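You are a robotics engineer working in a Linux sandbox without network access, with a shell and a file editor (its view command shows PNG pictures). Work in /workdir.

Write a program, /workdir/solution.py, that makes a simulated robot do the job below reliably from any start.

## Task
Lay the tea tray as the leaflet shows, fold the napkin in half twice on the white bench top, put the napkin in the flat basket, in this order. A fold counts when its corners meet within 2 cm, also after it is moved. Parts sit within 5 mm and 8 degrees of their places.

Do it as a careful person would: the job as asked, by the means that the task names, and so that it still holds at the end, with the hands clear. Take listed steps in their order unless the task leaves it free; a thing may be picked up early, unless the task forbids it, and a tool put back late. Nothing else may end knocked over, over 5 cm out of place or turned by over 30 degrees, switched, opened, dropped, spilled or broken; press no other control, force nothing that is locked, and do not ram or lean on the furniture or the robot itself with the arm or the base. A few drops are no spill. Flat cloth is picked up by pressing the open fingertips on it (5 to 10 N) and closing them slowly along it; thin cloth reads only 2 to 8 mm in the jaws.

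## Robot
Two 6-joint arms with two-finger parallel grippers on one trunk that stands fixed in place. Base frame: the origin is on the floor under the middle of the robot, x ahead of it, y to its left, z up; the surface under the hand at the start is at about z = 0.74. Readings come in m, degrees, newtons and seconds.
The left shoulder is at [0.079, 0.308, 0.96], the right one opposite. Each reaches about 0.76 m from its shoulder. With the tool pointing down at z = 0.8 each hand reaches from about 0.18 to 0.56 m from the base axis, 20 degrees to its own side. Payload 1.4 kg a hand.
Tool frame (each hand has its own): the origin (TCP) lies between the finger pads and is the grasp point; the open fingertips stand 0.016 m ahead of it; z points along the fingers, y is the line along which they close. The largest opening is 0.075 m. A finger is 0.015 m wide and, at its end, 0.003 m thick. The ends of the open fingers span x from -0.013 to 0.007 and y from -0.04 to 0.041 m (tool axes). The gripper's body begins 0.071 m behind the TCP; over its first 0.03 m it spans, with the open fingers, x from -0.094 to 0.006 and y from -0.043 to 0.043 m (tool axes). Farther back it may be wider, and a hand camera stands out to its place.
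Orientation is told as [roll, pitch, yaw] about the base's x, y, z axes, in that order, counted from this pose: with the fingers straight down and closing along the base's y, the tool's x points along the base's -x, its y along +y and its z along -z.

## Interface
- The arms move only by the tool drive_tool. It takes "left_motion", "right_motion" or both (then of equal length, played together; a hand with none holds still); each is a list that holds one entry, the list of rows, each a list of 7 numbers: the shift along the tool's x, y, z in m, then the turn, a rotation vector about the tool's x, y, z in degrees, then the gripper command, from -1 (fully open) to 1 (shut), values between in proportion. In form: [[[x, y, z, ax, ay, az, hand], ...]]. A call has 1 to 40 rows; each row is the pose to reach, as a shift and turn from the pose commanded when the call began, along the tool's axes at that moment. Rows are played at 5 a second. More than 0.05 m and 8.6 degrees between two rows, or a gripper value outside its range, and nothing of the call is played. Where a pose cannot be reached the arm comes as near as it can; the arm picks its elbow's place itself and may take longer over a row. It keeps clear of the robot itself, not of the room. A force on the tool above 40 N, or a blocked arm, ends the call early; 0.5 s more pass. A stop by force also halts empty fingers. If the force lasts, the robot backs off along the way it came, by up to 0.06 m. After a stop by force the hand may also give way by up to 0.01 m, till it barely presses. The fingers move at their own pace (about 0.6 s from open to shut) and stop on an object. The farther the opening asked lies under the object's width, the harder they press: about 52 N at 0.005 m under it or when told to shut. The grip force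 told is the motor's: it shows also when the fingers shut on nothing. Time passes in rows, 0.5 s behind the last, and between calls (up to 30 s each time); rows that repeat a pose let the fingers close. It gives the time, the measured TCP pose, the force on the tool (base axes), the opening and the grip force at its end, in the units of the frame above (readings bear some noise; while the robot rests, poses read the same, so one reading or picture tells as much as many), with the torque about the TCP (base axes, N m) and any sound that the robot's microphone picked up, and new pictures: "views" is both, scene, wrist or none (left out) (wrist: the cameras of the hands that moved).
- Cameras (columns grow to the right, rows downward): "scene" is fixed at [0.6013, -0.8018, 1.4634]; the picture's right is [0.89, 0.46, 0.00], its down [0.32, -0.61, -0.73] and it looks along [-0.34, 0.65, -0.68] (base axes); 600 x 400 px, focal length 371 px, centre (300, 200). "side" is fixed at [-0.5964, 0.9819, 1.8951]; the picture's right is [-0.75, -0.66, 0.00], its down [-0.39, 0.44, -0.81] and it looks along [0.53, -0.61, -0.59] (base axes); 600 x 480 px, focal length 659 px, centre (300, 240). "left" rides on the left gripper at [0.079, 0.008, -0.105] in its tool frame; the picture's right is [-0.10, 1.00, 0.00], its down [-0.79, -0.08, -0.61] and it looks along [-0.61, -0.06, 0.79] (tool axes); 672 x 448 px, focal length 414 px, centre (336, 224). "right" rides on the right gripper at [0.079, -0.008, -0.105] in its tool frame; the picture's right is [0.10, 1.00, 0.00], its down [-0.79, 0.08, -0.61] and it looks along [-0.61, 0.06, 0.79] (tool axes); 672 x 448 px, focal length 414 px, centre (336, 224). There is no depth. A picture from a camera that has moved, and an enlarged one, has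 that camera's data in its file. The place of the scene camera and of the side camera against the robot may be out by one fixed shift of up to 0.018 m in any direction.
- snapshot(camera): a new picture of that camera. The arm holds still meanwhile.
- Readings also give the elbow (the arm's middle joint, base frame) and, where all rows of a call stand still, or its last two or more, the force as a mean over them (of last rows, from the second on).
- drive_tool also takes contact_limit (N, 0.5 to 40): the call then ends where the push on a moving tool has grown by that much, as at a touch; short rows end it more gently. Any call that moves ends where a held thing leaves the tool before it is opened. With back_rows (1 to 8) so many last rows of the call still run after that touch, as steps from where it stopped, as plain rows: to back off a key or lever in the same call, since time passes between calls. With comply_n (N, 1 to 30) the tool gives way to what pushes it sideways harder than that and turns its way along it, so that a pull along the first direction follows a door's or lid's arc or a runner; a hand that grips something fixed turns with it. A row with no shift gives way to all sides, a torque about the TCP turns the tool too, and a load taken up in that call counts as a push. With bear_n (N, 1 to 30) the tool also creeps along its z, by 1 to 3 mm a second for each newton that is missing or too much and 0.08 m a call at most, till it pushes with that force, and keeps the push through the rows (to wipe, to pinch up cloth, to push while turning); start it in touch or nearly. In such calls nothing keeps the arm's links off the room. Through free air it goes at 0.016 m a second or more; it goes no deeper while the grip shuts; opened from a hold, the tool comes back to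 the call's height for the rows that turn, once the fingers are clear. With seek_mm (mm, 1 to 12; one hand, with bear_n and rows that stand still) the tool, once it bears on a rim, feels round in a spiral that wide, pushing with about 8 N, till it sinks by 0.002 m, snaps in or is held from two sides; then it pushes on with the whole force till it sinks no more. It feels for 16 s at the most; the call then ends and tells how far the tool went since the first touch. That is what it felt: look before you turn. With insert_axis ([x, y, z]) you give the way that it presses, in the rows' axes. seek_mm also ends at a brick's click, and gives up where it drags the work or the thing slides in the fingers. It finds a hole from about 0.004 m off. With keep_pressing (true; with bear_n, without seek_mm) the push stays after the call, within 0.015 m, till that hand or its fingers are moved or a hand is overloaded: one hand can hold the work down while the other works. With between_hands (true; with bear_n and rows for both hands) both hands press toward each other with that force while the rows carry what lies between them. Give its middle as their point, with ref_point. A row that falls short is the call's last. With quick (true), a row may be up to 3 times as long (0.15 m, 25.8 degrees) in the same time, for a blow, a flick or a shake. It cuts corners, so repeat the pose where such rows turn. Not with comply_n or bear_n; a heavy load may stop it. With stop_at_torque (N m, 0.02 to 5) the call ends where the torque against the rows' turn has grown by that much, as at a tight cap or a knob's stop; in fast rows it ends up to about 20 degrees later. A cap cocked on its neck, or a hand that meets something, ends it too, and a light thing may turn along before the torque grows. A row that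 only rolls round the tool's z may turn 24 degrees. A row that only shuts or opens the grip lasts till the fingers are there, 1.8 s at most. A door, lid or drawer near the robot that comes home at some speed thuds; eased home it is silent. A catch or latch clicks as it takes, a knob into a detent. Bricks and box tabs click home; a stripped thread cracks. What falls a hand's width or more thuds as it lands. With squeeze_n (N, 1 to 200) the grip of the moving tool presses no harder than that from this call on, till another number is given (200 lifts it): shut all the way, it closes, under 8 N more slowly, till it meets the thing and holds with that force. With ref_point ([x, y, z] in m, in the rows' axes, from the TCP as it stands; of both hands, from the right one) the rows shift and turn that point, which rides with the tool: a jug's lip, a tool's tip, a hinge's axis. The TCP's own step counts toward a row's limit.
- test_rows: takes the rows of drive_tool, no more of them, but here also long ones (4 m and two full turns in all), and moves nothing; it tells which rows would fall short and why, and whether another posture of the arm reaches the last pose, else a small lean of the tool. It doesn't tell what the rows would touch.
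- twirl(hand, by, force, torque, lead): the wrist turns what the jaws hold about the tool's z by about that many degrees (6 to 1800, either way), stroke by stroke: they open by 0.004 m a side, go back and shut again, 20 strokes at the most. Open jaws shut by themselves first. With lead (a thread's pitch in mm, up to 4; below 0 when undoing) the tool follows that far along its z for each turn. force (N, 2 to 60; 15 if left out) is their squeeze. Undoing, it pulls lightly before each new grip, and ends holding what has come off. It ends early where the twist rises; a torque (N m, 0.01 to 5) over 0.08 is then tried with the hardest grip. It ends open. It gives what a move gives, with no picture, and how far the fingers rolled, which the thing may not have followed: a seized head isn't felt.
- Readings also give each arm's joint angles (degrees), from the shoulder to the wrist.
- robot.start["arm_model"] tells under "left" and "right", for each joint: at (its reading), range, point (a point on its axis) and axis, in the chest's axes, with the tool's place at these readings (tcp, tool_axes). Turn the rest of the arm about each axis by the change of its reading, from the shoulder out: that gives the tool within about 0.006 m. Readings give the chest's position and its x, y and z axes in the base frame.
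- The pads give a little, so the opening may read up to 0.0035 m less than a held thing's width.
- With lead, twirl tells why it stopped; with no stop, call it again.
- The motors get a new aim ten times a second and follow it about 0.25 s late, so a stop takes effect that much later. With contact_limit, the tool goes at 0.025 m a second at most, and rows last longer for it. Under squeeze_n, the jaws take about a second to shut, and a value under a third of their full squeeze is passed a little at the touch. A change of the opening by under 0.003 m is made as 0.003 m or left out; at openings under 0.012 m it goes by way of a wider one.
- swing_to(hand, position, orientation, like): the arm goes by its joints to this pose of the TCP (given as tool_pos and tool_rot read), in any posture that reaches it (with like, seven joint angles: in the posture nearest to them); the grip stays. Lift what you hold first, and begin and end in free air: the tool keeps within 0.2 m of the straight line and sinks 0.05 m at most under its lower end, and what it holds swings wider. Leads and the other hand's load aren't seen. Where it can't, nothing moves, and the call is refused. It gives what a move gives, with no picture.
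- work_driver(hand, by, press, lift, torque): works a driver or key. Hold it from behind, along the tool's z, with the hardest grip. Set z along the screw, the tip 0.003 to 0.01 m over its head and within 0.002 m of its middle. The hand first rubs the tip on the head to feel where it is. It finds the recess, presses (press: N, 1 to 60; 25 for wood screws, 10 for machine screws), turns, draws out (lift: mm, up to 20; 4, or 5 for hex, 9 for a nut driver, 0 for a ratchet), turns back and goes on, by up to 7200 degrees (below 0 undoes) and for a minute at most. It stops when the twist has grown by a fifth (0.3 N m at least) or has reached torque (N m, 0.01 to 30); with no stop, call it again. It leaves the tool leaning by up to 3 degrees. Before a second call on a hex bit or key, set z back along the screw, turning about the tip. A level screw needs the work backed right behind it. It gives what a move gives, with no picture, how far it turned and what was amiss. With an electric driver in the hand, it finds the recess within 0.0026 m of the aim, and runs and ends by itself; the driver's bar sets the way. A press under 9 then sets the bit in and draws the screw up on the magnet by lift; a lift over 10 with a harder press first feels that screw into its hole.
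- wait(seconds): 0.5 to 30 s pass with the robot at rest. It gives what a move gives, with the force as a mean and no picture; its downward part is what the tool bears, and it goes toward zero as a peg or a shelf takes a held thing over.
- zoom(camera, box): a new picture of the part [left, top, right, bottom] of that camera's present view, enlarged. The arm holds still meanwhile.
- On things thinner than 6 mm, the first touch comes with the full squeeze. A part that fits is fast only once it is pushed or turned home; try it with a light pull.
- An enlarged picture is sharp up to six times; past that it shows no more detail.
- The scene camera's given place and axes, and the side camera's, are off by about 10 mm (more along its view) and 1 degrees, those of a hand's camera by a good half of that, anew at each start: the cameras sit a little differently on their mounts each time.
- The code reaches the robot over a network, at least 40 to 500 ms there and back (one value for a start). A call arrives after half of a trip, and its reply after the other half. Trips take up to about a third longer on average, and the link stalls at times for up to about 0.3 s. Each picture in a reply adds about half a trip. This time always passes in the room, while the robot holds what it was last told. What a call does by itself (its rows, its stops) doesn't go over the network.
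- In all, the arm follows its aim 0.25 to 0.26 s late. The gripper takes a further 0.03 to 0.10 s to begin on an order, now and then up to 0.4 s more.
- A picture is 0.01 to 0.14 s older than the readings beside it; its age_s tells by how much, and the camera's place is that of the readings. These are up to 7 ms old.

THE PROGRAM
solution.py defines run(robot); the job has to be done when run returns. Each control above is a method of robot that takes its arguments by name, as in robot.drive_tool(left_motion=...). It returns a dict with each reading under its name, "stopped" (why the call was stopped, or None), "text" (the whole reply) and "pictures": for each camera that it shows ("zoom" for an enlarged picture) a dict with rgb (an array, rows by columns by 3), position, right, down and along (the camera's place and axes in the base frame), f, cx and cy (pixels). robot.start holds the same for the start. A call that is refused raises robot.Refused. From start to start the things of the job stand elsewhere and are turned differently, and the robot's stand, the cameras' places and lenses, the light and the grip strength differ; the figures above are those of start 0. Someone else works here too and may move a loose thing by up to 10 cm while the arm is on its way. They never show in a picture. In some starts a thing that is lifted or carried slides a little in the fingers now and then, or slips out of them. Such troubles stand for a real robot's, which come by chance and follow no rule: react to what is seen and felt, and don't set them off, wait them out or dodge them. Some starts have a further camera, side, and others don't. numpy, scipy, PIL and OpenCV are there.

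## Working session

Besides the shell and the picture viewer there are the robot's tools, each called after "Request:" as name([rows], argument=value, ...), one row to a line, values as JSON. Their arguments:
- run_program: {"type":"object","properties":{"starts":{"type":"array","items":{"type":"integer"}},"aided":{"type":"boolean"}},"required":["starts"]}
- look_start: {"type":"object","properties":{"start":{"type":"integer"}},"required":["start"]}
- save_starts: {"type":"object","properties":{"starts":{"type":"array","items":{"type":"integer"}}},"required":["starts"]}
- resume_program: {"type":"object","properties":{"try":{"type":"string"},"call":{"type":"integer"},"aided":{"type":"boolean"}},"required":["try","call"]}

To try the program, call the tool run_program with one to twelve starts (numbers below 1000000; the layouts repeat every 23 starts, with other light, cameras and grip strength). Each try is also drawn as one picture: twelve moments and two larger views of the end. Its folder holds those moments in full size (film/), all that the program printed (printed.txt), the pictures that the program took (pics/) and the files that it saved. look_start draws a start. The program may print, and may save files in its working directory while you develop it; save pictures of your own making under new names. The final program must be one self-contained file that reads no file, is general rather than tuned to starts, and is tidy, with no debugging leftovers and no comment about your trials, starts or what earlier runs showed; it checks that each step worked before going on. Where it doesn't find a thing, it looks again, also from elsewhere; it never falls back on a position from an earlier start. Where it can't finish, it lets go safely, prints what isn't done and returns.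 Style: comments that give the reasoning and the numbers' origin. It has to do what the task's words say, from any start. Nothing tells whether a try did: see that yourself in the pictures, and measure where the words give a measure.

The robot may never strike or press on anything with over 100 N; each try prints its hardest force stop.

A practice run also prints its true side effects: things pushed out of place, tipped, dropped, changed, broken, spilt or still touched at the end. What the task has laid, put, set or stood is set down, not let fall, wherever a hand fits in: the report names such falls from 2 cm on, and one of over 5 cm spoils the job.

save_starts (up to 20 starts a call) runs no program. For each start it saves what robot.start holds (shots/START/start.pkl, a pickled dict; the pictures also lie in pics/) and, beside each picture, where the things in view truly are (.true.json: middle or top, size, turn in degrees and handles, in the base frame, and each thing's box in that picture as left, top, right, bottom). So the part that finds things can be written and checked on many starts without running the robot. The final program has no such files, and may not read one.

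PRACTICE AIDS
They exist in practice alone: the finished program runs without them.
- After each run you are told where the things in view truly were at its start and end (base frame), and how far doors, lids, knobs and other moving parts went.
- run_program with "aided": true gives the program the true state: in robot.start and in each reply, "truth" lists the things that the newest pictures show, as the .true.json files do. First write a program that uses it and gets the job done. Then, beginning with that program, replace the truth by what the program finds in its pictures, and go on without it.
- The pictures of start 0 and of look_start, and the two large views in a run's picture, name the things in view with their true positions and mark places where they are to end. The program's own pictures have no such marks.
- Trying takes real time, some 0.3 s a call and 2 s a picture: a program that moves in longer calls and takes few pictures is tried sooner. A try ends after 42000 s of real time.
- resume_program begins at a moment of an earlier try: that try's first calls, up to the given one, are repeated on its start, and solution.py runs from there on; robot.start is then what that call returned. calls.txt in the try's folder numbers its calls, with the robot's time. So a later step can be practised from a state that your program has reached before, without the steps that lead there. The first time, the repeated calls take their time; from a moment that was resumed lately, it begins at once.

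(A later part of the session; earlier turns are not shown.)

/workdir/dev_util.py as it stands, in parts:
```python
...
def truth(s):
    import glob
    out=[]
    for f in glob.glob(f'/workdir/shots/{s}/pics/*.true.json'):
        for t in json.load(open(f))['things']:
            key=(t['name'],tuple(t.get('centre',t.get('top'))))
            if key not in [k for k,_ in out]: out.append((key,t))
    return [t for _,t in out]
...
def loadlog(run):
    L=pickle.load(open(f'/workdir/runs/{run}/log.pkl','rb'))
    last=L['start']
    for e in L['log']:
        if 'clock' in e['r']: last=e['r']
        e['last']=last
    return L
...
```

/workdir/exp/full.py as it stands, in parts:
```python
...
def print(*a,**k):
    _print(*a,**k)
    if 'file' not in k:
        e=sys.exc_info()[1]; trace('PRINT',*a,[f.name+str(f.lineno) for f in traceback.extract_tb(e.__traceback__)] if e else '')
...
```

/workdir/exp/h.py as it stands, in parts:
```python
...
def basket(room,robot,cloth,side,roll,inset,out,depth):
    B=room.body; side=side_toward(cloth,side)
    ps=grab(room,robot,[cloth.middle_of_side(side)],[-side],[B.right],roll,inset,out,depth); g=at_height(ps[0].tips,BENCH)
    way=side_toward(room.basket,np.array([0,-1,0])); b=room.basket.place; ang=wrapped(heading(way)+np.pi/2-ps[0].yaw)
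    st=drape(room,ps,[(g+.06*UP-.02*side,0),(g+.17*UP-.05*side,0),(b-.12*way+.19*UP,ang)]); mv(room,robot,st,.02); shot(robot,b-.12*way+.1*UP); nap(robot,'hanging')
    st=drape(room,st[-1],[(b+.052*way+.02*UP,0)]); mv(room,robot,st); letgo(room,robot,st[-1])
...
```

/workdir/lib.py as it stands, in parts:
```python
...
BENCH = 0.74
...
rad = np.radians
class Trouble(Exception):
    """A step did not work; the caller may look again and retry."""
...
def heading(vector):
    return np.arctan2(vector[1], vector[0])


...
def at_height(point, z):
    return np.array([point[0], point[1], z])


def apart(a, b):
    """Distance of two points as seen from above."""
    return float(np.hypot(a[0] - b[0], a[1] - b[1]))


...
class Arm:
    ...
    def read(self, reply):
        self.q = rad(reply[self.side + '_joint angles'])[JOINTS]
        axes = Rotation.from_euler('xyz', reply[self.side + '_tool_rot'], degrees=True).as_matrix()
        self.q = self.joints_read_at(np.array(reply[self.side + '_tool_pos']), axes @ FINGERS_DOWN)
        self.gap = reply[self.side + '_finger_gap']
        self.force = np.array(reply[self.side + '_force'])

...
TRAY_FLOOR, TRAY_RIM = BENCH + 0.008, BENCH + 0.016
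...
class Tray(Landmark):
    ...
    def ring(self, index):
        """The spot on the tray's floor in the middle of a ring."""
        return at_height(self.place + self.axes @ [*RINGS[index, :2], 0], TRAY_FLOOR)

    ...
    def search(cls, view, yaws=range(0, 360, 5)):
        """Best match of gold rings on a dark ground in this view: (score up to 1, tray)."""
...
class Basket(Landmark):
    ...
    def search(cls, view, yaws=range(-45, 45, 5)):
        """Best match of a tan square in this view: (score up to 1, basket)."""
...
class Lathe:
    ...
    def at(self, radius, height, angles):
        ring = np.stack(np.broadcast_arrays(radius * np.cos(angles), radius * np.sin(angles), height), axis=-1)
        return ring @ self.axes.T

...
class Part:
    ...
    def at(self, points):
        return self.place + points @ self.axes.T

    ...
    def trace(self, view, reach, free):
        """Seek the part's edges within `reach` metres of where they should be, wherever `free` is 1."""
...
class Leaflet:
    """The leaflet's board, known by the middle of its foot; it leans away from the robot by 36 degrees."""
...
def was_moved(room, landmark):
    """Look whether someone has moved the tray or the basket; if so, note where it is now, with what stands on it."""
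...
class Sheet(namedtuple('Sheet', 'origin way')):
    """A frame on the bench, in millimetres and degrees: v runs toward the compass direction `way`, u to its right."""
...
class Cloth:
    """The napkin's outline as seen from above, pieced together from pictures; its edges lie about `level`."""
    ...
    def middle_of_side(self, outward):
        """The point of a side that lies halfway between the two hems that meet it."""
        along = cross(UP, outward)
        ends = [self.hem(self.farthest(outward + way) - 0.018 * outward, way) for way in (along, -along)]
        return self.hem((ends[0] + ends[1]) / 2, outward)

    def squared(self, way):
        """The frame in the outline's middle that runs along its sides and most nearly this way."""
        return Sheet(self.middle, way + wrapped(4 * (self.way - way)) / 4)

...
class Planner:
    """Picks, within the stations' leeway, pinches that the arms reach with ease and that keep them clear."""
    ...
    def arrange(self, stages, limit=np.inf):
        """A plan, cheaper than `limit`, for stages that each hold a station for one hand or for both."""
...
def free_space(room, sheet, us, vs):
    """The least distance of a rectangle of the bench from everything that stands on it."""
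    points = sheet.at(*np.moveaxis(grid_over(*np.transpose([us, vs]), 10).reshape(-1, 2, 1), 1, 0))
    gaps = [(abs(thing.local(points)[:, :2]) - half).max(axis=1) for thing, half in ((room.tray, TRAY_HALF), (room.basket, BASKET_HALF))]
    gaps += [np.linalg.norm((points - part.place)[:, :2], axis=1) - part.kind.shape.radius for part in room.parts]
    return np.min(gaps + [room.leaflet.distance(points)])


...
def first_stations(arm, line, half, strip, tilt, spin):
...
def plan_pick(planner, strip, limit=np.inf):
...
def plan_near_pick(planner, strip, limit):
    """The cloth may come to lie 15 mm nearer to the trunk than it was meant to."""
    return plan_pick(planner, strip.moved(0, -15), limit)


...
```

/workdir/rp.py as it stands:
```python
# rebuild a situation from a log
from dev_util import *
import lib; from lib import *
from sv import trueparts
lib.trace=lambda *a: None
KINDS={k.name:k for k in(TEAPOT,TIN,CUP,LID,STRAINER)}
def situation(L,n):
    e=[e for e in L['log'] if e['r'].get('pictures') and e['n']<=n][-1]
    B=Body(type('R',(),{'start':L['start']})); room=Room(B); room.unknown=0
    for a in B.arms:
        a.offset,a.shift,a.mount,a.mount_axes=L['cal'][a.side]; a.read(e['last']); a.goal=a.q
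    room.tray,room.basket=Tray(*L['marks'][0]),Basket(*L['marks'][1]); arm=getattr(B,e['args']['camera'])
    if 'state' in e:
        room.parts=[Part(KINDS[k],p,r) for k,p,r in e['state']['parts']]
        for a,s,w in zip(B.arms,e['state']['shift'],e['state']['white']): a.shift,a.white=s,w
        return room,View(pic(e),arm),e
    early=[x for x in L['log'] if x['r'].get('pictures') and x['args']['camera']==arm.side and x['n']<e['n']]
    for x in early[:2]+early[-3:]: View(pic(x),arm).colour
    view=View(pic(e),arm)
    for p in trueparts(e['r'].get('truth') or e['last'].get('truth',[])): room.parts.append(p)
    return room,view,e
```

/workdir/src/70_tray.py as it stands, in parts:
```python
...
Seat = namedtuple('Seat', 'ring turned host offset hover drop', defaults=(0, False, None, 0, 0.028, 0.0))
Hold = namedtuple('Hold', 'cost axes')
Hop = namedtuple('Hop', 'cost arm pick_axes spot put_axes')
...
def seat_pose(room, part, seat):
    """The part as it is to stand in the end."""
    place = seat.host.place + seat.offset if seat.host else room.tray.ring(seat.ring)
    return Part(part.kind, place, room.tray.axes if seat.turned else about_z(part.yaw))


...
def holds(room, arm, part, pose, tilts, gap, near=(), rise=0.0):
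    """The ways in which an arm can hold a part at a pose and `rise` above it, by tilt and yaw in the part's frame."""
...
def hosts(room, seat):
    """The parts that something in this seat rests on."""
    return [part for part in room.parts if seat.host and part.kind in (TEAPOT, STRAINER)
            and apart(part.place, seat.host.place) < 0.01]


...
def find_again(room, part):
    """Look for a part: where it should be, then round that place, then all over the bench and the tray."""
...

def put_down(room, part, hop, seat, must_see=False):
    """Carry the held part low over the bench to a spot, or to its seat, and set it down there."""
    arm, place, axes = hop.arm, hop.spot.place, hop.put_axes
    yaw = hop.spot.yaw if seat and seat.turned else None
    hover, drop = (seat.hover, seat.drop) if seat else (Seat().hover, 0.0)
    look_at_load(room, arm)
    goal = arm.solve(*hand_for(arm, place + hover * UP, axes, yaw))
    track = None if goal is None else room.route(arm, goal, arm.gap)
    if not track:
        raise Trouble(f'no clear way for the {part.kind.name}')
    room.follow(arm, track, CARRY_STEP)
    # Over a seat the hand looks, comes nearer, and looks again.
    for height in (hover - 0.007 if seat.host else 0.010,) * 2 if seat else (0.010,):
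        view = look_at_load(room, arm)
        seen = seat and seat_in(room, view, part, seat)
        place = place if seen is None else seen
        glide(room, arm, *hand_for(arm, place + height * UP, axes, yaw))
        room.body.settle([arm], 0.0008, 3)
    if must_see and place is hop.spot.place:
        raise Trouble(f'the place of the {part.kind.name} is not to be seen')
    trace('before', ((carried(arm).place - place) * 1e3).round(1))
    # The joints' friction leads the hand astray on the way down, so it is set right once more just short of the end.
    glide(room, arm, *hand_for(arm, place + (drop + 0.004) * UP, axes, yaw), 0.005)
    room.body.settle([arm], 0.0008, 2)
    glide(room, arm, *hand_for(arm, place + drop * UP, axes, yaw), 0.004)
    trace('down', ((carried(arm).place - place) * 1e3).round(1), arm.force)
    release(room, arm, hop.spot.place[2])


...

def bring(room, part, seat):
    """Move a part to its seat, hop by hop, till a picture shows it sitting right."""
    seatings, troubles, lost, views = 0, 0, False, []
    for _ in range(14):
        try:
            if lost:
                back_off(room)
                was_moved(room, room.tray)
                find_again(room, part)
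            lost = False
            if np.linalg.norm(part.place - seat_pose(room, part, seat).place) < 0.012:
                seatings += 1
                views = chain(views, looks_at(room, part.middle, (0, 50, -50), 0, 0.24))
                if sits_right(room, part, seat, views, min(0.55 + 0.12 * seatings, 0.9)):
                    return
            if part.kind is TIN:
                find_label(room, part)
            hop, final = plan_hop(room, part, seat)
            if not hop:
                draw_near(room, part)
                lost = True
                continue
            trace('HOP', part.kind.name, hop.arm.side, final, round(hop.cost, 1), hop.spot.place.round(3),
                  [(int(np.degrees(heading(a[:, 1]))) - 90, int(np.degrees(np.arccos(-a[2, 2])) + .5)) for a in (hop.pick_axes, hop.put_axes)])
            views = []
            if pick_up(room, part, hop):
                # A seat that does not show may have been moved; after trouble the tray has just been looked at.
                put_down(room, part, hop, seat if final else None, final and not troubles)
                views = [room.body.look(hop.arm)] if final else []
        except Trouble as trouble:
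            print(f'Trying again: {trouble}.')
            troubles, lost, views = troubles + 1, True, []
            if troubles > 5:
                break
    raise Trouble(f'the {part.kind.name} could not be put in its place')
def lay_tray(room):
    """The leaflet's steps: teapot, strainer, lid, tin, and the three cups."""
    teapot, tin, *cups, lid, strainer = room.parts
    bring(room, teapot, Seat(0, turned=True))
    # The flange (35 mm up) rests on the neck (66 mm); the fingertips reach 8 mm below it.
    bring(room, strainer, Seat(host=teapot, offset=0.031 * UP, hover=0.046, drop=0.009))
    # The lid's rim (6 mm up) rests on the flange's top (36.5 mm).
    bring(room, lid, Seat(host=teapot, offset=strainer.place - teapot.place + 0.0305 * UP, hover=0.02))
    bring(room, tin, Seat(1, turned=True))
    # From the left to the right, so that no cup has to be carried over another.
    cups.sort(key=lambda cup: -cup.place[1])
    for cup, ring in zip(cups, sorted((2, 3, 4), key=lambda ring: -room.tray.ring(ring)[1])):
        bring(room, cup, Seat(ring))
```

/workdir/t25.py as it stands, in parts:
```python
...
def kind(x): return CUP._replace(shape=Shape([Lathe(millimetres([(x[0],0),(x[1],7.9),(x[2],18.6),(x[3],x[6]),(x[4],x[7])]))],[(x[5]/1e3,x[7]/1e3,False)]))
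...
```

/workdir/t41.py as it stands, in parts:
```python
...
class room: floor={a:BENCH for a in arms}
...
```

```bash
cd /workdir && python3 - <<'E'
p='src/70_tray.py'; s=open(p).read()
s=s.replace('''def put_down(room, part, hop, seat, must_see=False):
    """Carry the held part low over the bench to a spot, or to its seat, and set it down there."""''','''def put_down(room, part, hop, seat, wary=False):
    """Carry the held part low over the bench to a spot, or to its seat, and set it down there.

    If `wary`, it gives up on a seat that does not show within the arm's own error, 7 mm, of where it should be.
    """''')
s=s.replace('''    if must_see and place is hop.spot.place:
        raise Trouble(f'the place of the {part.kind.name} is not to be seen')
''','''    if seat and (wary or seat.host) and place is hop.spot.place or wary and apart(place, hop.spot.place) > 0.007:
        raise Trouble(f'the place of the {part.kind.name} is not where it was')
''')
s=s.replace('''def bring(room, part, seat):
    """Move a part to its seat, hop by hop, till a picture shows it sitting right."""
    seatings, troubles, lost, views = 0, 0, False, []
''','''def check_teapot(room, seat):
    """See that the teapot, which is to take a part, is still in its own seat, or bring it back with what it holds."""
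    inside = [part for part in hosts(room, seat) if part is not seat.host]
    room.parts = [part for part in room.parts if part not in inside]
    try:
        find_again(room, seat.host)
        if apart(seat.host.place, room.tray.ring(TEAPOT_SEAT.ring)) > 0.008:
            bring(room, seat.host, TEAPOT_SEAT)
    finally:
        for part in inside:
            part.place = at_height(seat.host.place, part.place[2])
        room.parts += inside


def bring(room, part, seat):
    """Move a part to its seat, hop by hop, till a picture shows it sitting right."""
    seatings, troubles, lost, views = 0, 0, False, []
''')
s=s.replace('''                was_moved(room, room.tray)
                find_again(room, part)
            lost = False
            if np.linalg.norm(part.place - seat_pose(room, part, seat).place) < 0.012:''','''                was_moved(room, room.tray)
                find_again(room, part)
                if seat.host and part.place[2] < TRAY_RIM:
                    check_teapot(room, seat)
            lost = False
            if views or np.linalg.norm(part.place - seat_pose(room, part, seat).place) < 0.012:''')
s=s.replace("# A seat that does not show may have been moved; after trouble the tray has just been looked at.","# The seat may have been moved, unless the tray has just been looked at after trouble.")
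s=s.replace("bring(room, teapot, Seat(0, turned=True))","bring(room, teapot, TEAPOT_SEAT)")
s=s.replace("Hold = namedtuple(","TEAPOT_SEAT = Seat(0, turned=True)\nHold = namedtuple(",1)
open(p,'w').write(s)
E
sed -n '/===== fold/,$p' runs/042_start225/trace.txt | grep -v slow | cut -c1-200; sed -n '/===== fold/,$p' runs/042_start228/trace.txt | cut -c1-200; cat t71.py; grep -B3 -A12 "PRINT" runs/042_start225/trace.txt | head -70 | cut -c1-160
```

```text
418 ===== fold clock 795 real 3032
425 CLOTH [0.311,0.305] [0.416,-0.158,0.74] 1 0.98
425 flat [150,149,1] [144,-155,1] [-158,-154,2] [-152,149,1] 75.0 74.6 120
425 SHEET [0.36,-0.02,0.74] 16 38.2
429 unmoved 389 [6.,7.,7.]
430 unmoved 456 [1.,2.,3.]
441 pinched [150,124,1] [143,-132,1] [-160,-128,2] [-152,125,1] 1.9 1.8 
446 laid [303,147,2] [300,144,1] [-3,157,1] [1,153,2] 1.9 1.8 
455 CLOTH [0.155,0.307] [0.482,-0.14,0.74] 14 1.0
457 LANDMARK Basket [-0.4,-2.8,3.7] -0.1
457 SHEET [0.36,-0.103,0.74] 24 15.6
457 strip [300,149,2] [297,146,1] [-5,146,1] [-1,142,2] 74.9 74.7 
457 PRINT Trying again: the hands do not reach the end of the strip. ['work_napkin2608', 'second_fold2506', 'take_end2450']
467 CLOTH [0.155,0.308] [0.482,-0.139,0.74] 14 1.0
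469 LANDMARK Basket [-0.6,-2.8,3.9] -0.1
469 SHEET [0.36,-0.103,0.74] 24 15.6
469 strip [301,149,2] [298,146,1] [-4,146,1] [0,142,2] 74.9 74.7 
469 PRINT Trying again: the hands do not reach the end of the strip. ['work_napkin2608', 'second_fold2506', 'take_end2450']
477 CLOTH [0.155,0.309] [0.483,-0.138,0.74] 14 0.97
479 LANDMARK Basket [-0.7,-1.9,3.4] -0.1
479 SHEET [0.36,-0.103,0.74] 24 15.6
479 strip [301,152,2] [298,149,1] [-4,149,1] [0,145,2] 74.9 74.7 
479 PRINT Trying again: the hands do not reach the end of the strip. ['work_napkin2608', 'second_fold2506', 'take_end2450']
489 CLOTH [0.155,0.308] [0.483,-0.138,0.74] 14 1.0
491 LANDMARK Basket [-0.4,-2.8,3.7] -0.1
491 SHEET [0.36,-0.103,0.74] 24 15.6
491 strip [301,149,2] [298,146,1] [-5,146,1] [0,142,2] 74.9 74.7 
491 PRINT Trying again: the hands do not reach the end of the strip. ['work_napkin2608', 'second_fold2506', 'take_end2450']
501 CLOTH [0.155,0.308] [0.483,-0.139,0.74] 14 1.0
501 PRINT Giving up: four attempts did not do it. ['run2637', 'g2745', 'fold_napkin2623', 'work_napkin2617']
501 PRINT Not done: folding the napkin twice, putting the napkin in the basket. 
506 basket [57,-141,1] [53,-140,-1] [-54,143,-1] [-56,138,1] at [126,318,2] MAX 305 74.9 74.7 
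506 ===== end clock 1003 real 3890
336 ===== fold clock 585 real 2587
342 CLOTH [0.306,0.31] [0.413,-0.046,0.74] -1 1.0
342 flat [147,154,1] [145,-150,1] [-158,-153,2] [-155,150,1] 75.0 75.0 121
342 PRINT Trying again: there is no room on the bench to fold the napkin in. ['work_napkin2608', 'first_fold2358', 'strip_spot2346', 'best_sheet2305']
352 CLOTH [0.303,0.308] [0.41,-0.046,0.74] -1 1.0
352 flat [148,156,1] [145,-148,1] [-158,-149,2] [-154,154,1] 75.0 75.0 115
352 PRINT Trying again: there is no room on the bench to fold the napkin in. ['work_napkin2608', 'first_fold2358', 'strip_spot2346', 'best_sheet2305']
362 CLOTH [0.303,0.308] [0.409,-0.046,0.74] -1 1.0
362 flat [148,157,1] [144,-148,1] [-159,-149,2] [-154,154,1] 75.0 75.0 111
362 PRINT Trying again: there is no room on the bench to fold the napkin in. ['work_napkin2608', 'first_fold2358', 'strip_spot2346', 'best_sheet2305']
372 CLOTH [0.303,0.308] [0.41,-0.046,0.74] -1 1.0
372 flat [148,156,1] [145,-148,1] [-158,-149,2] [-154,154,1] 75.0 75.0 107
372 PRINT Trying again: there is no room on the bench to fold the napkin in. ['work_napkin2608', 'first_fold2358', 'strip_spot2346', 'best_sheet2305']
382 CLOTH [0.305,0.306] [0.41,-0.045,0.74] -1 1.0
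382 PRINT Giving up: four attempts did not do it. ['run2637', 'g2745', 'fold_napkin2622', 'work_napkin2617']
382 PRINT Not done: folding the napkin twice, putting the napkin in the basket. 
387 basket [157,-149,0] [-147,-153,0] [-156,150,1] [147,153,0] at [38,277,1] MAX 432 75.0 75.0 
387 ===== end clock 674 real 2831
# planner over laid rooms
import sys,time; from fake import *
exec(open('exp/cals.py').read())
def trace(*a): print(*[np.round(x,2) if isinstance(x,np.ndarray) else x for x in a[1:]],end=' | ')
import lib; lib.trace=trace; lib.probe=lambda *a:None
src=open('t45.py').read(); exec(src[src.index('def laid_room'):src.index('if __name__')])
BY={int(k)%23:k for k in CALS}
def devs(plan,idx): return [[np.degrees(p[2:]).round().astype(int).tolist() for p in plan.stages[i]] for i in idx]
for n in map(int,sys.argv[1].split(',')):
    room,C=laid_room(n,BY.get(n,'100')); t0=time.time(); print(n,end=' '); planner=Planner(room)
    left,right=(C[0]+C[3])/2,(C[1]+C[2])/2; line,half=Sheet((left+right)/2,heading(right-left)+np.pi/2),122
    try:
        strip=strip_spot(planner,line,half); print('pick %.1f f1 %.1f'%(plan_pick(planner,strip).cost,plan_first_fold(planner,line,half,strip).cost),'%ds'%(time.time()-t0),end=' ')
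    except Trouble as e: print('NO STRIP',end=' ')
    t0=time.time()
    try:
        spot=lay_spot(room); print('lay %.1f stow %.1f detour %.1f'%(plan_lay(planner,spot).cost,plan_stow(planner,spot).cost,detour(room,spot)),lane(room).local(spot.at(152,74))[:2].round(),'%ds'%(time.time()-t0),end='')
    except Trouble as e: print('NO SPOT',end='')
    print(flush=True)
84 ring unseen
89 load 0.97 [1.5,0.2,0.2] [0.,-0.3,-0.]
89 ring unseen
91 PRINT Trying again: the place of the teapot is not to be seen. ['bring1835', 'put_down1704']
93 load 0.96 [-0.1,-0.1,0.] [-0.,-0.,-0.1]
95 load 0.87 [0.5,0.8,0.1] [-0.1,-0.,0.1]
99 before [-0.7,0.2,8.5]
103 down [2.9,-0.2,4.8] [-1.3,-0.9,-1.1]
110 LANDMARK Tray [2.8,-0.6,1.1] -0.1
112 look teapot 0.83 [-0.,-1.6,-1.]
112 HOP teapot left True 1.3 [0.382,0.199,0.748] [(-262, 0), (35, 0)]
114 look teapot 0.78 [-3.1,3.,-4.3]
118 look teapot 0.83 [0.1,-1.6,1.5]
121 grip teapot 0.0577 [-0.,-0.4,1.4]
123 load 0.87 [-0.5,-2.4,-0.4] [0.1,1.3,-0.1]
125 load 0.97 [-0.2,0.5,0.2] [0.2,-0.,-0.2]
--
457 LANDMARK Basket [-0.4,-2.8,3.7] -0.1
457 SHEET [0.36,-0.103,0.74] 24 15.6
457 strip [300,149,2] [297,146,1] [-5,146,1] [-1,142,2] 74.9 74.7 
457 PRINT Trying again: the hands do not reach the end of the strip. ['work_napkin2608', 'second_fold2506', 'take_end2450']
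467 CLOTH [0.155,0.308] [0.482,-0.139,0.74] 14 1.0
469 LANDMARK Basket [-0.6,-2.8,3.9] -0.1
469 SHEET [0.36,-0.103,0.74] 24 15.6
469 strip [301,149,2] [298,146,1] [-4,146,1] [0,142,2] 74.9 74.7 
469 PRINT Trying again: the hands do not reach the end of the strip. ['work_napkin2608', 'second_fold2506', 'take_end2450']
477 CLOTH [0.155,0.309] [0.483,-0.138,0.74] 14 0.97
479 LANDMARK Basket [-0.7,-1.9,3.4] -0.1
479 SHEET [0.36,-0.103,0.74] 24 15.6
479 strip [301,152,2] [298,149,1] [-4,149,1] [0,145,2] 74.9 74.7 
479 PRINT Trying again: the hands do not reach the end of the strip. ['work_napkin2608', 'second_fold2506', 'take_end2450']
489 CLOTH [0.155,0.308] [0.483,-0.138,0.74] 14 1.0
491 LANDMARK Basket [-0.4,-2.8,3.7] -0.1
491 SHEET [0.36,-0.103,0.74] 24 15.6
491 strip [301,149,2] [298,146,1] [-5,146,1] [0,142,2] 74.9 74.7 
491 PRINT Trying again: the hands do not reach the end of the strip. ['work_napkin2608', 'second_fold2506', 'take_end2450']
501 CLOTH [0.155,0.308] [0.483,-0.139,0.74] 14 1.0
501 PRINT Giving up: four attempts did not do it. ['run2637', 'g2745', 'fold_napkin2623', 'work_napkin2617']
501 PRINT Not done: folding the napkin twice, putting the napkin in the basket. 
506 basket [57,-141,1] [53,-140,-1] [-54,143,-1] [-56,138,1] at [126,318,2] MAX 305 74.9 74.7 
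506 ===== end clock 1003 real 3890
```

```bash
cd /workdir && cat src/*.py > lib.py && cat t45.py | head -50; cat > t95.py <<'E'
from rp import *
import sys,time
lib.probe=lambda *a:None
def at_fold(run,k=0):
    L=loadlog(run); T=[l.split() for l in open(f'runs/{run}/trace.txt')]
    t=[t for t in T if len(t)>1 and t[1]=='CLOTH'][k]; n=int(t[0])
    es=[e for e in L['log'][:n] if e['r'].get('pictures')][-(3 if k==0 else 2):]
    sits=[situation(L,e['n']) for e in es]; room=sits[-1][0]
    room.tray,room.basket=[c(*m) for c,m in zip((Tray,Basket),es[-1]['state']['marks'])]
    room.cloth=Cloth(room,[s[1] for s in sits],BENCH+(.001 if k==0 else .005))
    room.leaflet=Leaflet.search([situation(L,e['n'])[1] for e in L['log'][:60] if e['r'].get('pictures')])
    return room
if __name__=='__main__':
  for run in sys.argv[1:]:
    room=at_fold(run); cloth=room.cloth; square=cloth.squared(0.); planner=Planner(room)
    print(run,'tray',room.tray.place.round(3),round(np.degrees(room.tray.yaw)),'basket',room.basket.place.round(3),'leaflet',room.leaflet.__dict__)
    left, right = cloth.middle_of_side(-square.u), cloth.middle_of_side(square.u)
    line, half = Sheet((left + right) / 2, heading(right - left) + np.pi / 2), apart(left, right) * 500 - 30
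    print(line.origin.round(3),half,[(p.kind.name,p.place[:2].round(2).tolist()) for p in room.parts])
    for x,y,w in((.30,.0,16),(.30,.04,8),(.34,0,16)):
      strip=Sheet(np.array([x,y,BENCH]),rad(w)); print('strip',x,y,w,'free',free_space(room,strip,(0,305),(0,235)).round(3),'pick',round(plan_near_pick(planner,strip,np.inf).cost,1))
      for arm in room.body.arms:
        for tilt,side in product((0,16,32),(1,-1)):
            st=first_stations(arm,line,half,strip,tilt,90*side*arm.sign)
            print('  ',arm.side,tilt,side,[round(planner.arrange([[s]]).cost,1) for s in st])
E
python3 t95.py 042_start228 042_start225 | sed 's/np.float64//g'
```

```text
import sys,os,time; from fake import *
exec(open('solution.py').read().replace("open('trace.txt','w',buffering=1)","None")); trace=lambda *a:None
def laid_room(n,cal='100'):
    st=load(n); T=truth(n)
    class B: pass
    B.arms=B.left,B.right=Arm(st,'left'),Arm(st,'right'); B.other=lambda a: B.arms[a is B.left]
    for a in B.arms:
        o,sh,m,r=map(np.array,CALS[cal][a.side]); a.offset,a.shift,a.mount,a.mount_axes=o,sh,m,turn(r)
    room=Room(B); room.unknown=0; room.leaflet=Leaflet([.72,0,BENCH],0.,1.); N={t['name']:t for t in T}
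    room.tray,room.basket=(K(*N[k]['centre'][:2],rad(N[k]['yaw'])) for K,k in((Tray,'tea tray'),(Basket,'flat basket')))
    for kind,xy in((TEAPOT,(-.045,.035)),(TIN,(.075,.05)),(CUP,(-.075,-.058)),(CUP,(0,-.058)),(CUP,(.075,-.058))):
        room.parts.append(Part(kind,at_height(room.tray.place+room.tray.axes@[*xy,0],TRAY_FLOOR),room.tray.axes))
    return room,np.array(N['napkin']['own_corners'])
if __name__=='__main__':
  for n in map(int,sys.argv[1].split(',')):
    room,C=laid_room(n); c=C.mean(0); print(n,c.round(2))
    for al in (40,50,60,75) if c[1]<.02 else (-40,-50,-60,-75):
      print(' al',al,' y',(c[1]+np.arange(.08,-.1,-.02)).round(2))
      for x in (.45,.425,.40):
        s=''
        for y in c[1]+np.arange(.08,-.1,-.02):
            m,a=np.array([x,y,BENCH]),rad(al)
            if free_room(room,m,a,np.array([.08,.152]),min(.235,c[0]-.16))<.005: s+='    #  '; continue
            s+='   '+'.2'[all(plan(room,[end_mark(m,a,i)],.056,.045,112) for i in(.015,.04))]+''.join('.+-'[d*bool(plan(room,[lay_marks(m,a,d)[i] for i in(-1,0)]+[(at_height(c,BENCH+.001),0.,(0,))],.122,0.))] for d in(1,-1))+' '
        print('  ',x,s)
042_start228 tray [0.367 0.237 0.752] 270 basket [ 0.361 -0.318  0.74 ] leaflet {'place': array([0.672, 0.07 , 0.74 ]), 'axes': array([[1., 0., 0.],
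       [0., 1., 0.],
       [0., 0., 1.]]), 'half': 0.21}
[ 0.41  -0.048  0.74 ] 120.7867830581967 [('teapot', [0.41, 0.28]), ('tin', [0.42, 0.16]), ('cup', [0.31, 0.17]), ('cup', [0.31, 0.31]), ('cup', [0.31, 0.24]), ('lid', [0.41, 0.28]), ('strainer', [0.41, 0.28])]
strip 0.3 0.0 16 free -0.065 pick 4.0
   left 0 1 [(0.0), (1.8), (6.0), (5.1), (5.1), (3.6), (0.0), (0.0), (0.0), (0.0)]
   left 0 -1 [(4.4), (2.6), inf, inf, inf, inf, inf, inf, inf, inf]
   left 16 1 [(1.1), (0.0), (3.6), (2.4), (1.8), (0.0), (0.0), (0.0), (0.0), (0.0)]
   left 16 -1 [inf, inf, inf, inf, inf, inf, inf, inf, inf, inf]
   left 32 1 [inf, (0.0), (0.4), (0.0), (0.0), (0.0), (0.0), (0.0), (0.0), (0.0)]
   left 32 -1 [inf, inf, inf, inf, inf, inf, inf, inf, inf, inf]
   right 0 1 [(0.0), (0.0), (3.6), (2.6), (1.8), (0.0), (0.0), (0.0), (0.2), (2.5)]
   right 0 -1 [(0.2), (0.2), (3.6), (3.6), (1.9), (0.1), (0.0), (0.0), (0.0), (0.0)]
   right 16 1 [(0.0), (0.0), (3.6), (3.6), (1.8), (0.5), (0.0), (0.0), (0.0), (0.4)]
   right 16 -1 [inf, inf, (3.6), (2.7), (1.8), (0.0), (0.0), (0.0), (0.0), (0.6)]
   right 32 1 [(0.0), (0.0), (3.6), (3.6), (3.6), (1.9), (0.5), (1.8), (4.6), inf]
   right 32 -1 [inf, inf, (3.6), (2.5), (1.8), (0.0), (0.0), (0.0), (0.1), (0.5)]
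strip 0.3 0.04 8 free -0.035 pick inf
   left 0 1 [(0.0), (1.8), (5.1), (4.3), (3.6), (1.8), (0.0), (0.0), (0.0), (0.0)]
   left 0 -1 [(4.4), (2.6), inf, inf, inf, inf, inf, inf, inf, inf]
   left 16 1 [(1.1), (0.0), (3.6), (2.0), (1.8), (0.0), (0.0), (0.0), (0.0), (0.0)]
   left 16 -1 [inf, inf, inf, inf, inf, inf, inf, inf, inf, inf]
   left 32 1 [inf, (0.0), (1.8), (0.3), (0.0), (0.0), (0.0), (0.0), (4.0), inf]
   left 32 -1 [inf, inf, inf, inf, inf, inf, inf, inf, inf, inf]
   right 0 1 [(0.0), (0.0), (1.8), (1.8), (1.8), (0.0), (0.0), (0.0), (2.8), inf]
   right 0 -1 [(0.2), (0.2), (1.8), (1.8), (1.8), (0.0), (0.0), (0.0), inf, inf]
   right 16 1 [(0.0), (0.0), (1.8), (1.8), (1.8), (0.0), (0.0), (0.0), (4.7), inf]
   right 16 -1 [inf, inf, (1.8), (1.8), (1.8), (0.0), (0.0), (0.0), inf, inf]
   right 32 1 [(0.0), (0.0), (1.8), (1.8), (1.8), (0.0), (0.0), (0.0), (4.7), inf]
   right 32 -1 [inf, inf, (3.6), (1.8), (1.8), (0.2), (0.5), (1.6), (7.3), inf]
strip 0.34 0 16 free -0.041 pick 2.7
   left 0 1 [(0.0), (1.8), inf, inf, inf, (4.8), (0.6), (0.0), (0.0), (0.0)]
   left 0 -1 [(4.4), (2.6), inf, inf, inf, inf, inf, inf, inf, inf]
   left 16 1 [(1.1), (0.0), (5.1), (3.7), (3.6), (1.8), (0.0), (0.0), (0.0), (0.0)]
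   left 16 -1 [inf, inf, inf, inf, inf, inf, inf, inf, inf, inf]
   left 32 1 [inf, (0.0), (1.9), (1.8), (1.8), (0.0), (0.0), (0.0), (0.0), (0.0)]
   left 32 -1 [inf, inf, inf, inf, inf, inf, inf, inf, inf, inf]
   right 0 1 [(0.0), (0.0), (3.7), (3.6), (3.6), (1.8), (0.0), (0.0), (2.6), (2.9)]
   right 0 -1 [(0.2), (0.2), (5.1), (3.8), (3.6), (1.8), (0.0), (0.0), (2.7), (0.0)]
   right 16 1 [(0.0), (0.0), (4.6), (3.6), (3.6), (1.8), (0.0), (0.0), inf, (0.3)]
   right 16 -1 [inf, inf, (3.8), (3.6), (3.6), (1.8), (0.0), (0.0), (2.3), (0.0)]
   right 32 1 [(0.0), (0.0), (5.1), (5.1), (3.8), (1.9), (0.5), (1.5), inf, inf]
   right 32 -1 [inf, inf, (3.7), (3.6), (3.6), (1.8), (0.0), (0.0), (2.5), (0.7)]
042_start225 tray [0.352 0.151 0.752] 276 basket [ 0.383 -0.423  0.74 ] leaflet {'place': array([ 0.719, -0.144,  0.74 ]), 'axes': array([[ 0.995, -0.105,  0.   ],
       [ 0.105,  0.995,  0.   ],
       [ 0.   ,  0.   ,  1.   ]]), 'half': 0.21}
[ 0.414 -0.16   0.74 ] 120.0693401267105 [('teapot', [0.38, 0.2]), ('tin', [0.41, 0.08]), ('cup', [0.29, 0.22]), ('cup', [0.29, 0.15]), ('cup', [0.3, 0.07]), ('lid', [0.38, 0.2]), ('strainer', [0.38, 0.2])]
strip 0.3 0.0 16 free -0.003 pick inf
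   left 0 1 [(0.0), (1.9), (4.8), (3.6), (3.6), (1.8), (0.0), (0.0), (0.0), (0.6)]
   left 0 -1 [inf, inf, inf, inf, inf, inf, inf, inf, inf, inf]
   left 16 1 [inf, (0.0), (1.8), (1.8), (0.1), (0.0), (0.0), (0.0), (0.0), (1.8)]
   left 16 -1 [inf, inf, inf, inf, inf, inf, inf, inf, inf, inf]
   left 32 1 [inf, (0.0), (0.0), (0.0), (0.0), (0.0), (0.0), (0.0), (2.1), inf]
   left 32 -1 [inf, inf, inf, inf, inf, inf, inf, inf, inf, inf]
   right 0 1 [(0.0), (0.0), (1.9), (1.8), (1.8), (0.0), (0.0), (0.0), (0.0), (1.8)]
   right 0 -1 [(0.6), (0.0), (2.7), (1.8), (1.8), (0.0), (0.0), (0.0), (0.0), (1.6)]
   right 16 1 [(0.0), (0.0), (2.5), (1.8), (1.8), (0.0), (0.0), (0.0), (0.0), (1.1)]
   right 16 -1 [(0.0), (0.0), (2.0), (1.8), (1.8), (0.0), (0.0), (0.0), (0.0), (1.8)]
   right 32 1 [(0.0), (0.0), (3.8), (2.7), (1.9), (0.3), (1.1), (4.2), inf, inf]
   right 32 -1 [(0.0), (0.0), (1.9), (1.8), (1.8), (0.0), (0.0), (0.0), (0.0), (0.5)]
strip 0.3 0.04 8 free -0.02 pick inf
   left 0 1 [(0.0), (1.9), (3.6), (3.6), (2.3), (0.0), (0.0), (0.0), (0.2), (2.2)]
   left 0 -1 [inf, inf, inf, inf, inf, inf, inf, inf, inf, inf]
   left 16 1 [inf, (0.0), (1.8), (1.8), (0.1), (0.0), (0.0), (0.0), (0.4), (3.6)]
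   left 16 -1 [inf, inf, inf, inf, inf, inf, inf, inf, inf, inf]
   left 32 1 [inf, (0.0), (0.0), (0.0), (0.0), (0.0), (0.0), (0.0), (4.7), inf]
   left 32 -1 [inf, inf, inf, inf, inf, inf, inf, inf, inf, inf]
   right 0 1 [(0.0), (0.0), (1.8), (1.8), (0.6), (0.0), (0.0), (0.0), (0.0), (1.8)]
   right 0 -1 [(0.6), (0.0), (1.8), (1.8), (0.1), (0.0), (0.0), (0.0), (0.4), (1.8)]
   right 16 1 [(0.0), (0.0), (1.8), (1.8), (0.1), (0.0), (0.0), (0.0), (0.5), (1.8)]
   right 16 -1 [(0.0), (0.0), (1.8), (1.8), (1.0), (0.0), (0.0), (0.0), (0.1), (1.9)]
   right 32 1 [(0.0), (0.0), (1.8), (1.8), (0.3), (0.0), (0.0), (0.0), (0.1), (2.2)]
   right 32 -1 [(0.0), (0.0), (1.8), (1.8), (1.8), (0.0), (0.4), (2.1), inf, inf]
strip 0.34 0 16 free 0.006 pick inf
   left 0 1 [(0.0), (1.9), (6.2), (5.2), (5.1), (3.6), (0.0), (0.0), (0.0), (0.0)]
   left 0 -1 [inf, inf, inf, inf, inf, inf, inf, inf, inf, inf]
   left 16 1 [inf, (0.0), (3.6), (2.9), (1.8), (0.0), (0.0), (0.0), (0.0), (1.3)]
   left 16 -1 [inf, inf, inf, inf, inf, inf, inf, inf, inf, inf]
   left 32 1 [inf, (0.0), (1.2), (0.0), (0.0), (0.0), (0.0), (0.0), (1.9), inf]
   left 32 -1 [inf, inf, inf, inf, inf, inf, inf, inf, inf, inf]
   right 0 1 [(0.0), (0.0), (3.6), (3.6), (2.8), (0.0), (0.0), (0.0), (0.0), (0.0)]
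   right 0 -1 [(0.6), (0.0), (3.6), (3.6), (3.6), (1.1), (0.0), (0.0), (0.0), (1.5)]
   right 16 1 [(0.0), (0.0), (3.6), (3.6), (3.6), (1.5), (0.0), (0.0), (0.0), (0.8)]
   right 16 -1 [(0.0), (0.0), (3.6), (3.6), (3.0), (0.1), (0.0), (0.0), (0.0), (0.0)]
   right 32 1 [(0.0), (0.0), (4.3), (3.8), (3.9), (2.4), (1.1), (2.6), inf, inf]
   right 32 -1 [(0.0), (0.0), (3.6), (3.6), (2.8), (0.0), (0.0), (0.0), (0.0), (0.0)]
```

```bash
cd /workdir && python3 - <<'E'
from dev_util import *
for n in range(23):
    N={t['name']:t for t in truth(n)}
    t,b,k=N['tea tray'],N['flat basket'],N['napkin']; C=np.array(k['own_corners'])
    print(n,'tray',np.round(t['centre'][:2],3),round(t['yaw']),'basket',np.round(b['centre'][:2],3),round(b['yaw']),'napkin',C.mean(0)[:2].round(3),'corridor %.0f'%((t['centre'][1]-b['centre'][1]-.12-.0955)*1e3))
E
cat > t96.py <<'E'
from t95 import *
class Spy(Planner):
    def arrange(s,stages,limit=np.inf):
        if SPY: return [round(float(Planner.arrange(s,[st]).cost),1) for st in stages]
        return Planner.arrange(s,stages,limit)
SPY=True
for run in sys.argv[1:]:
    room=at_fold(run); planner=Spy(room); print(run)
    for w in (0,8,16,24):
      for x in (.26,.30,.34,.38):
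        best=max(((free_space(room,Sheet(np.array([x,y,BENCH]),rad(w)),(0,305),(0,235)),y) for y in np.arange(-.1,.15,.005)))
        strip=Sheet(np.array([x,best[1],BENCH]),rad(w))
        print(w,x,'y %.3f free %.3f'%best[::-1],plan_pick(planner,strip))
E
python3 t96.py 042_start228 042_start225
```

```text
0 tray [0.309 0.223] -93 basket [ 0.283 -0.45 ] -91 napkin [ 0.379 -0.148] corridor 458
1 tray [0.345 0.298] -93 basket [ 0.339 -0.38 ] -94 napkin [ 0.429 -0.048] corridor 462
2 tray [0.367 0.387] -87 basket [ 0.354 -0.275] -99 napkin [0.447 0.053] corridor 446
3 tray [0.308 0.285] -87 basket [ 0.35 -0.37] 13 napkin [ 0.379 -0.048] corridor 440
4 tray [0.308 0.239] -96 basket [ 0.29 -0.39] -91 napkin [ 0.324 -0.085] corridor 414
5 tray [0.364 0.256] -90 basket [ 0.352 -0.35 ] -102 napkin [ 0.421 -0.051] corridor 390
6 tray [0.322 0.469] 88 basket [ 0.355 -0.203] -102 napkin [0.358 0.104] corridor 456
7 tray [0.285 0.219] -83 basket [ 0.291 -0.42 ] -90 napkin [ 0.35  -0.147] corridor 424
8 tray [0.321 0.421] -77 basket [ 0.299 -0.322] -93 napkin [0.379 0.002] corridor 528
9 tray [0.347 0.134] -180 basket [ 0.306 -0.435] -92 napkin [ 0.379 -0.148] corridor 353
10 tray [0.298 0.346] -91 basket [ 0.29  -0.309] -86 napkin [0.379 0.002] corridor 440
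11 tray [0.373 0.486] 86 basket [ 0.283 -0.289] -91 napkin [0.379 0.002] corridor 559
12 tray [0.365 0.238] -81 basket [ 0.294 -0.393] -85 napkin [ 0.364 -0.109] corridor 416
13 tray [0.285 0.334] -90 basket [ 0.294 -0.296] -89 napkin [ 0.367 -0.012] corridor 414
14 tray [0.327 0.254] -98 basket [ 0.325 -0.329] -83 napkin [ 0.358 -0.045] corridor 367
15 tray [0.349 0.373] -93 basket [ 0.351 -0.223] -84 napkin [0.476 0.047] corridor 380
16 tray [0.301 0.243] -93 basket [ 0.287 -0.361] -91 napkin [ 0.379 -0.048] corridor 388
17 tray [0.338 0.159] -89 basket [ 0.359 -0.46 ] -91 napkin [ 0.38  -0.145] corridor 403
18 tray [0.351 0.151] -85 basket [ 0.38  -0.426] -98 napkin [ 0.411 -0.156] corridor 361
19 tray [0.363 0.283] -90 basket [ 0.342 -0.336] -84 napkin [ 0.445 -0.061] corridor 403
20 tray [0.319 0.146] -95 basket [ 0.32  -0.442] -91 napkin [ 0.452 -0.14 ] corridor 372
21 tray [0.368 0.238] -90 basket [ 0.366 -0.32 ] -92 napkin [ 0.41  -0.043] corridor 342
22 tray [0.307 0.204] -90 basket [ 0.293 -0.398] -84 napkin [ 0.405 -0.109] corridor 386
042_start228
0 0.26 y 0.100 free 0.017 [inf, 0.0, 0.0, 8.4, 2.2, 0.0, 3.0]
0 0.3 y 0.100 free 0.017 [inf, 0.0, 0.0, inf, 0.0, 0.0, 3.3]
0 0.34 y 0.095 free 0.017 [inf, 0.0, 0.0, 1.8, 0.0, 1.5, 3.3]
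0 0.38 y 0.095 free 0.019 [inf, 0.0, 0.0, 1.7, 0.0, 3.3, 5.1]
8 0.26 y 0.080 free 0.003 [inf, 0.0, 0.0, 6.7, 2.2, 0.0, 1.5]
8 0.3 y 0.085 free 0.008 [inf, 0.0, 0.0, inf, 0.0, 0.0, 2.9]
8 0.34 y 0.085 free 0.012 [inf, 0.0, 0.0, 2.7, 0.0, 0.0, 3.3]
8 0.38 y 0.085 free 0.013 [inf, 0.0, 0.0, 0.0, 0.0, 2.2, 4.2]
16 0.26 y 0.065 free -0.004 [4.2, 0.0, 0.0, 7.8, 0.1, 0.0, 0.9]
16 0.3 y 0.065 free 0.000 [3.8, 0.0, 0.0, inf, 0.0, 0.0, 1.5]
16 0.34 y 0.070 free 0.007 [inf, 0.0, 0.0, inf, 0.0, 0.0, 2.5]
16 0.38 y 0.035 free -0.003 [0.0, 0.0, 0.0, 0.0, 0.0, 1.5, 3.3]
24 0.26 y 0.040 free -0.010 [4.2, 0.0, 0.0, 2.7, 0.0, 0.0, 0.0]
24 0.3 y 0.050 free -0.002 [1.3, 0.0, 0.0, 8.9, 0.0, 0.0, 0.9]
24 0.34 y 0.030 free -0.002 [0.0, 0.0, 0.0, inf, 0.0, 0.0, 1.5]
24 0.38 y -0.055 free -0.002 [0.0, 0.0, 0.0, 0.0, 0.0, 1.5, 3.0]
042_start225
0 0.26 y 0.005 free 0.016 [inf, 1.9, 0.0, inf, 1.5, 0.0, 0.9]
0 0.3 y 0.005 free 0.020 [inf, 0.0, 0.0, inf, 0.0, 0.0, 1.6]
0 0.34 y 0.005 free 0.024 [inf, 0.0, 0.0, 1.5, 0.0, 0.7, 3.3]
0 0.38 y 0.005 free 0.028 [inf, 0.0, 0.0, 0.0, 0.0, 3.0, 4.8]
8 0.26 y -0.005 free 0.015 [inf, 1.5, 0.0, 8.5, 1.5, 0.0, 0.0]
8 0.3 y -0.005 free 0.020 [inf, 0.0, 0.0, inf, 0.0, 0.0, 1.5]
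8 0.34 y -0.005 free 0.024 [inf, 0.0, 0.0, 1.9, 0.0, 0.0, 2.8]
8 0.38 y -0.005 free 0.029 [inf, 0.0, 0.0, 0.0, 0.0, 1.5, 3.4]
16 0.26 y -0.025 free 0.007 [inf, 1.3, 0.0, 8.3, 0.0, 0.0, 0.0]
16 0.3 y -0.025 free 0.013 [4.9, 0.0, 0.0, inf, 0.0, 0.0, 0.1]
16 0.34 y -0.020 free 0.023 [inf, 0.0, 0.0, 2.3, 0.0, 0.0, 1.5]
16 0.38 y -0.015 free 0.029 [inf, 0.0, 0.0, 0.0, 0.0, 1.0, 3.0]
24 0.26 y -0.050 free 0.002 [inf, 2.7, 0.0, inf, 0.2, 0.0, 0.0]
24 0.3 y -0.045 free 0.011 [1.2, 0.0, 0.0, inf, 0.0, 0.0, 0.0]
24 0.34 y -0.040 free 0.021 [0.6, 0.0, 0.0, 4.0, 0.0, 0.0, 1.5]
24 0.38 y -0.065 free 0.009 [0.0, 0.0, 0.0, 0.0, 0.0, 0.7, 2.8]
```

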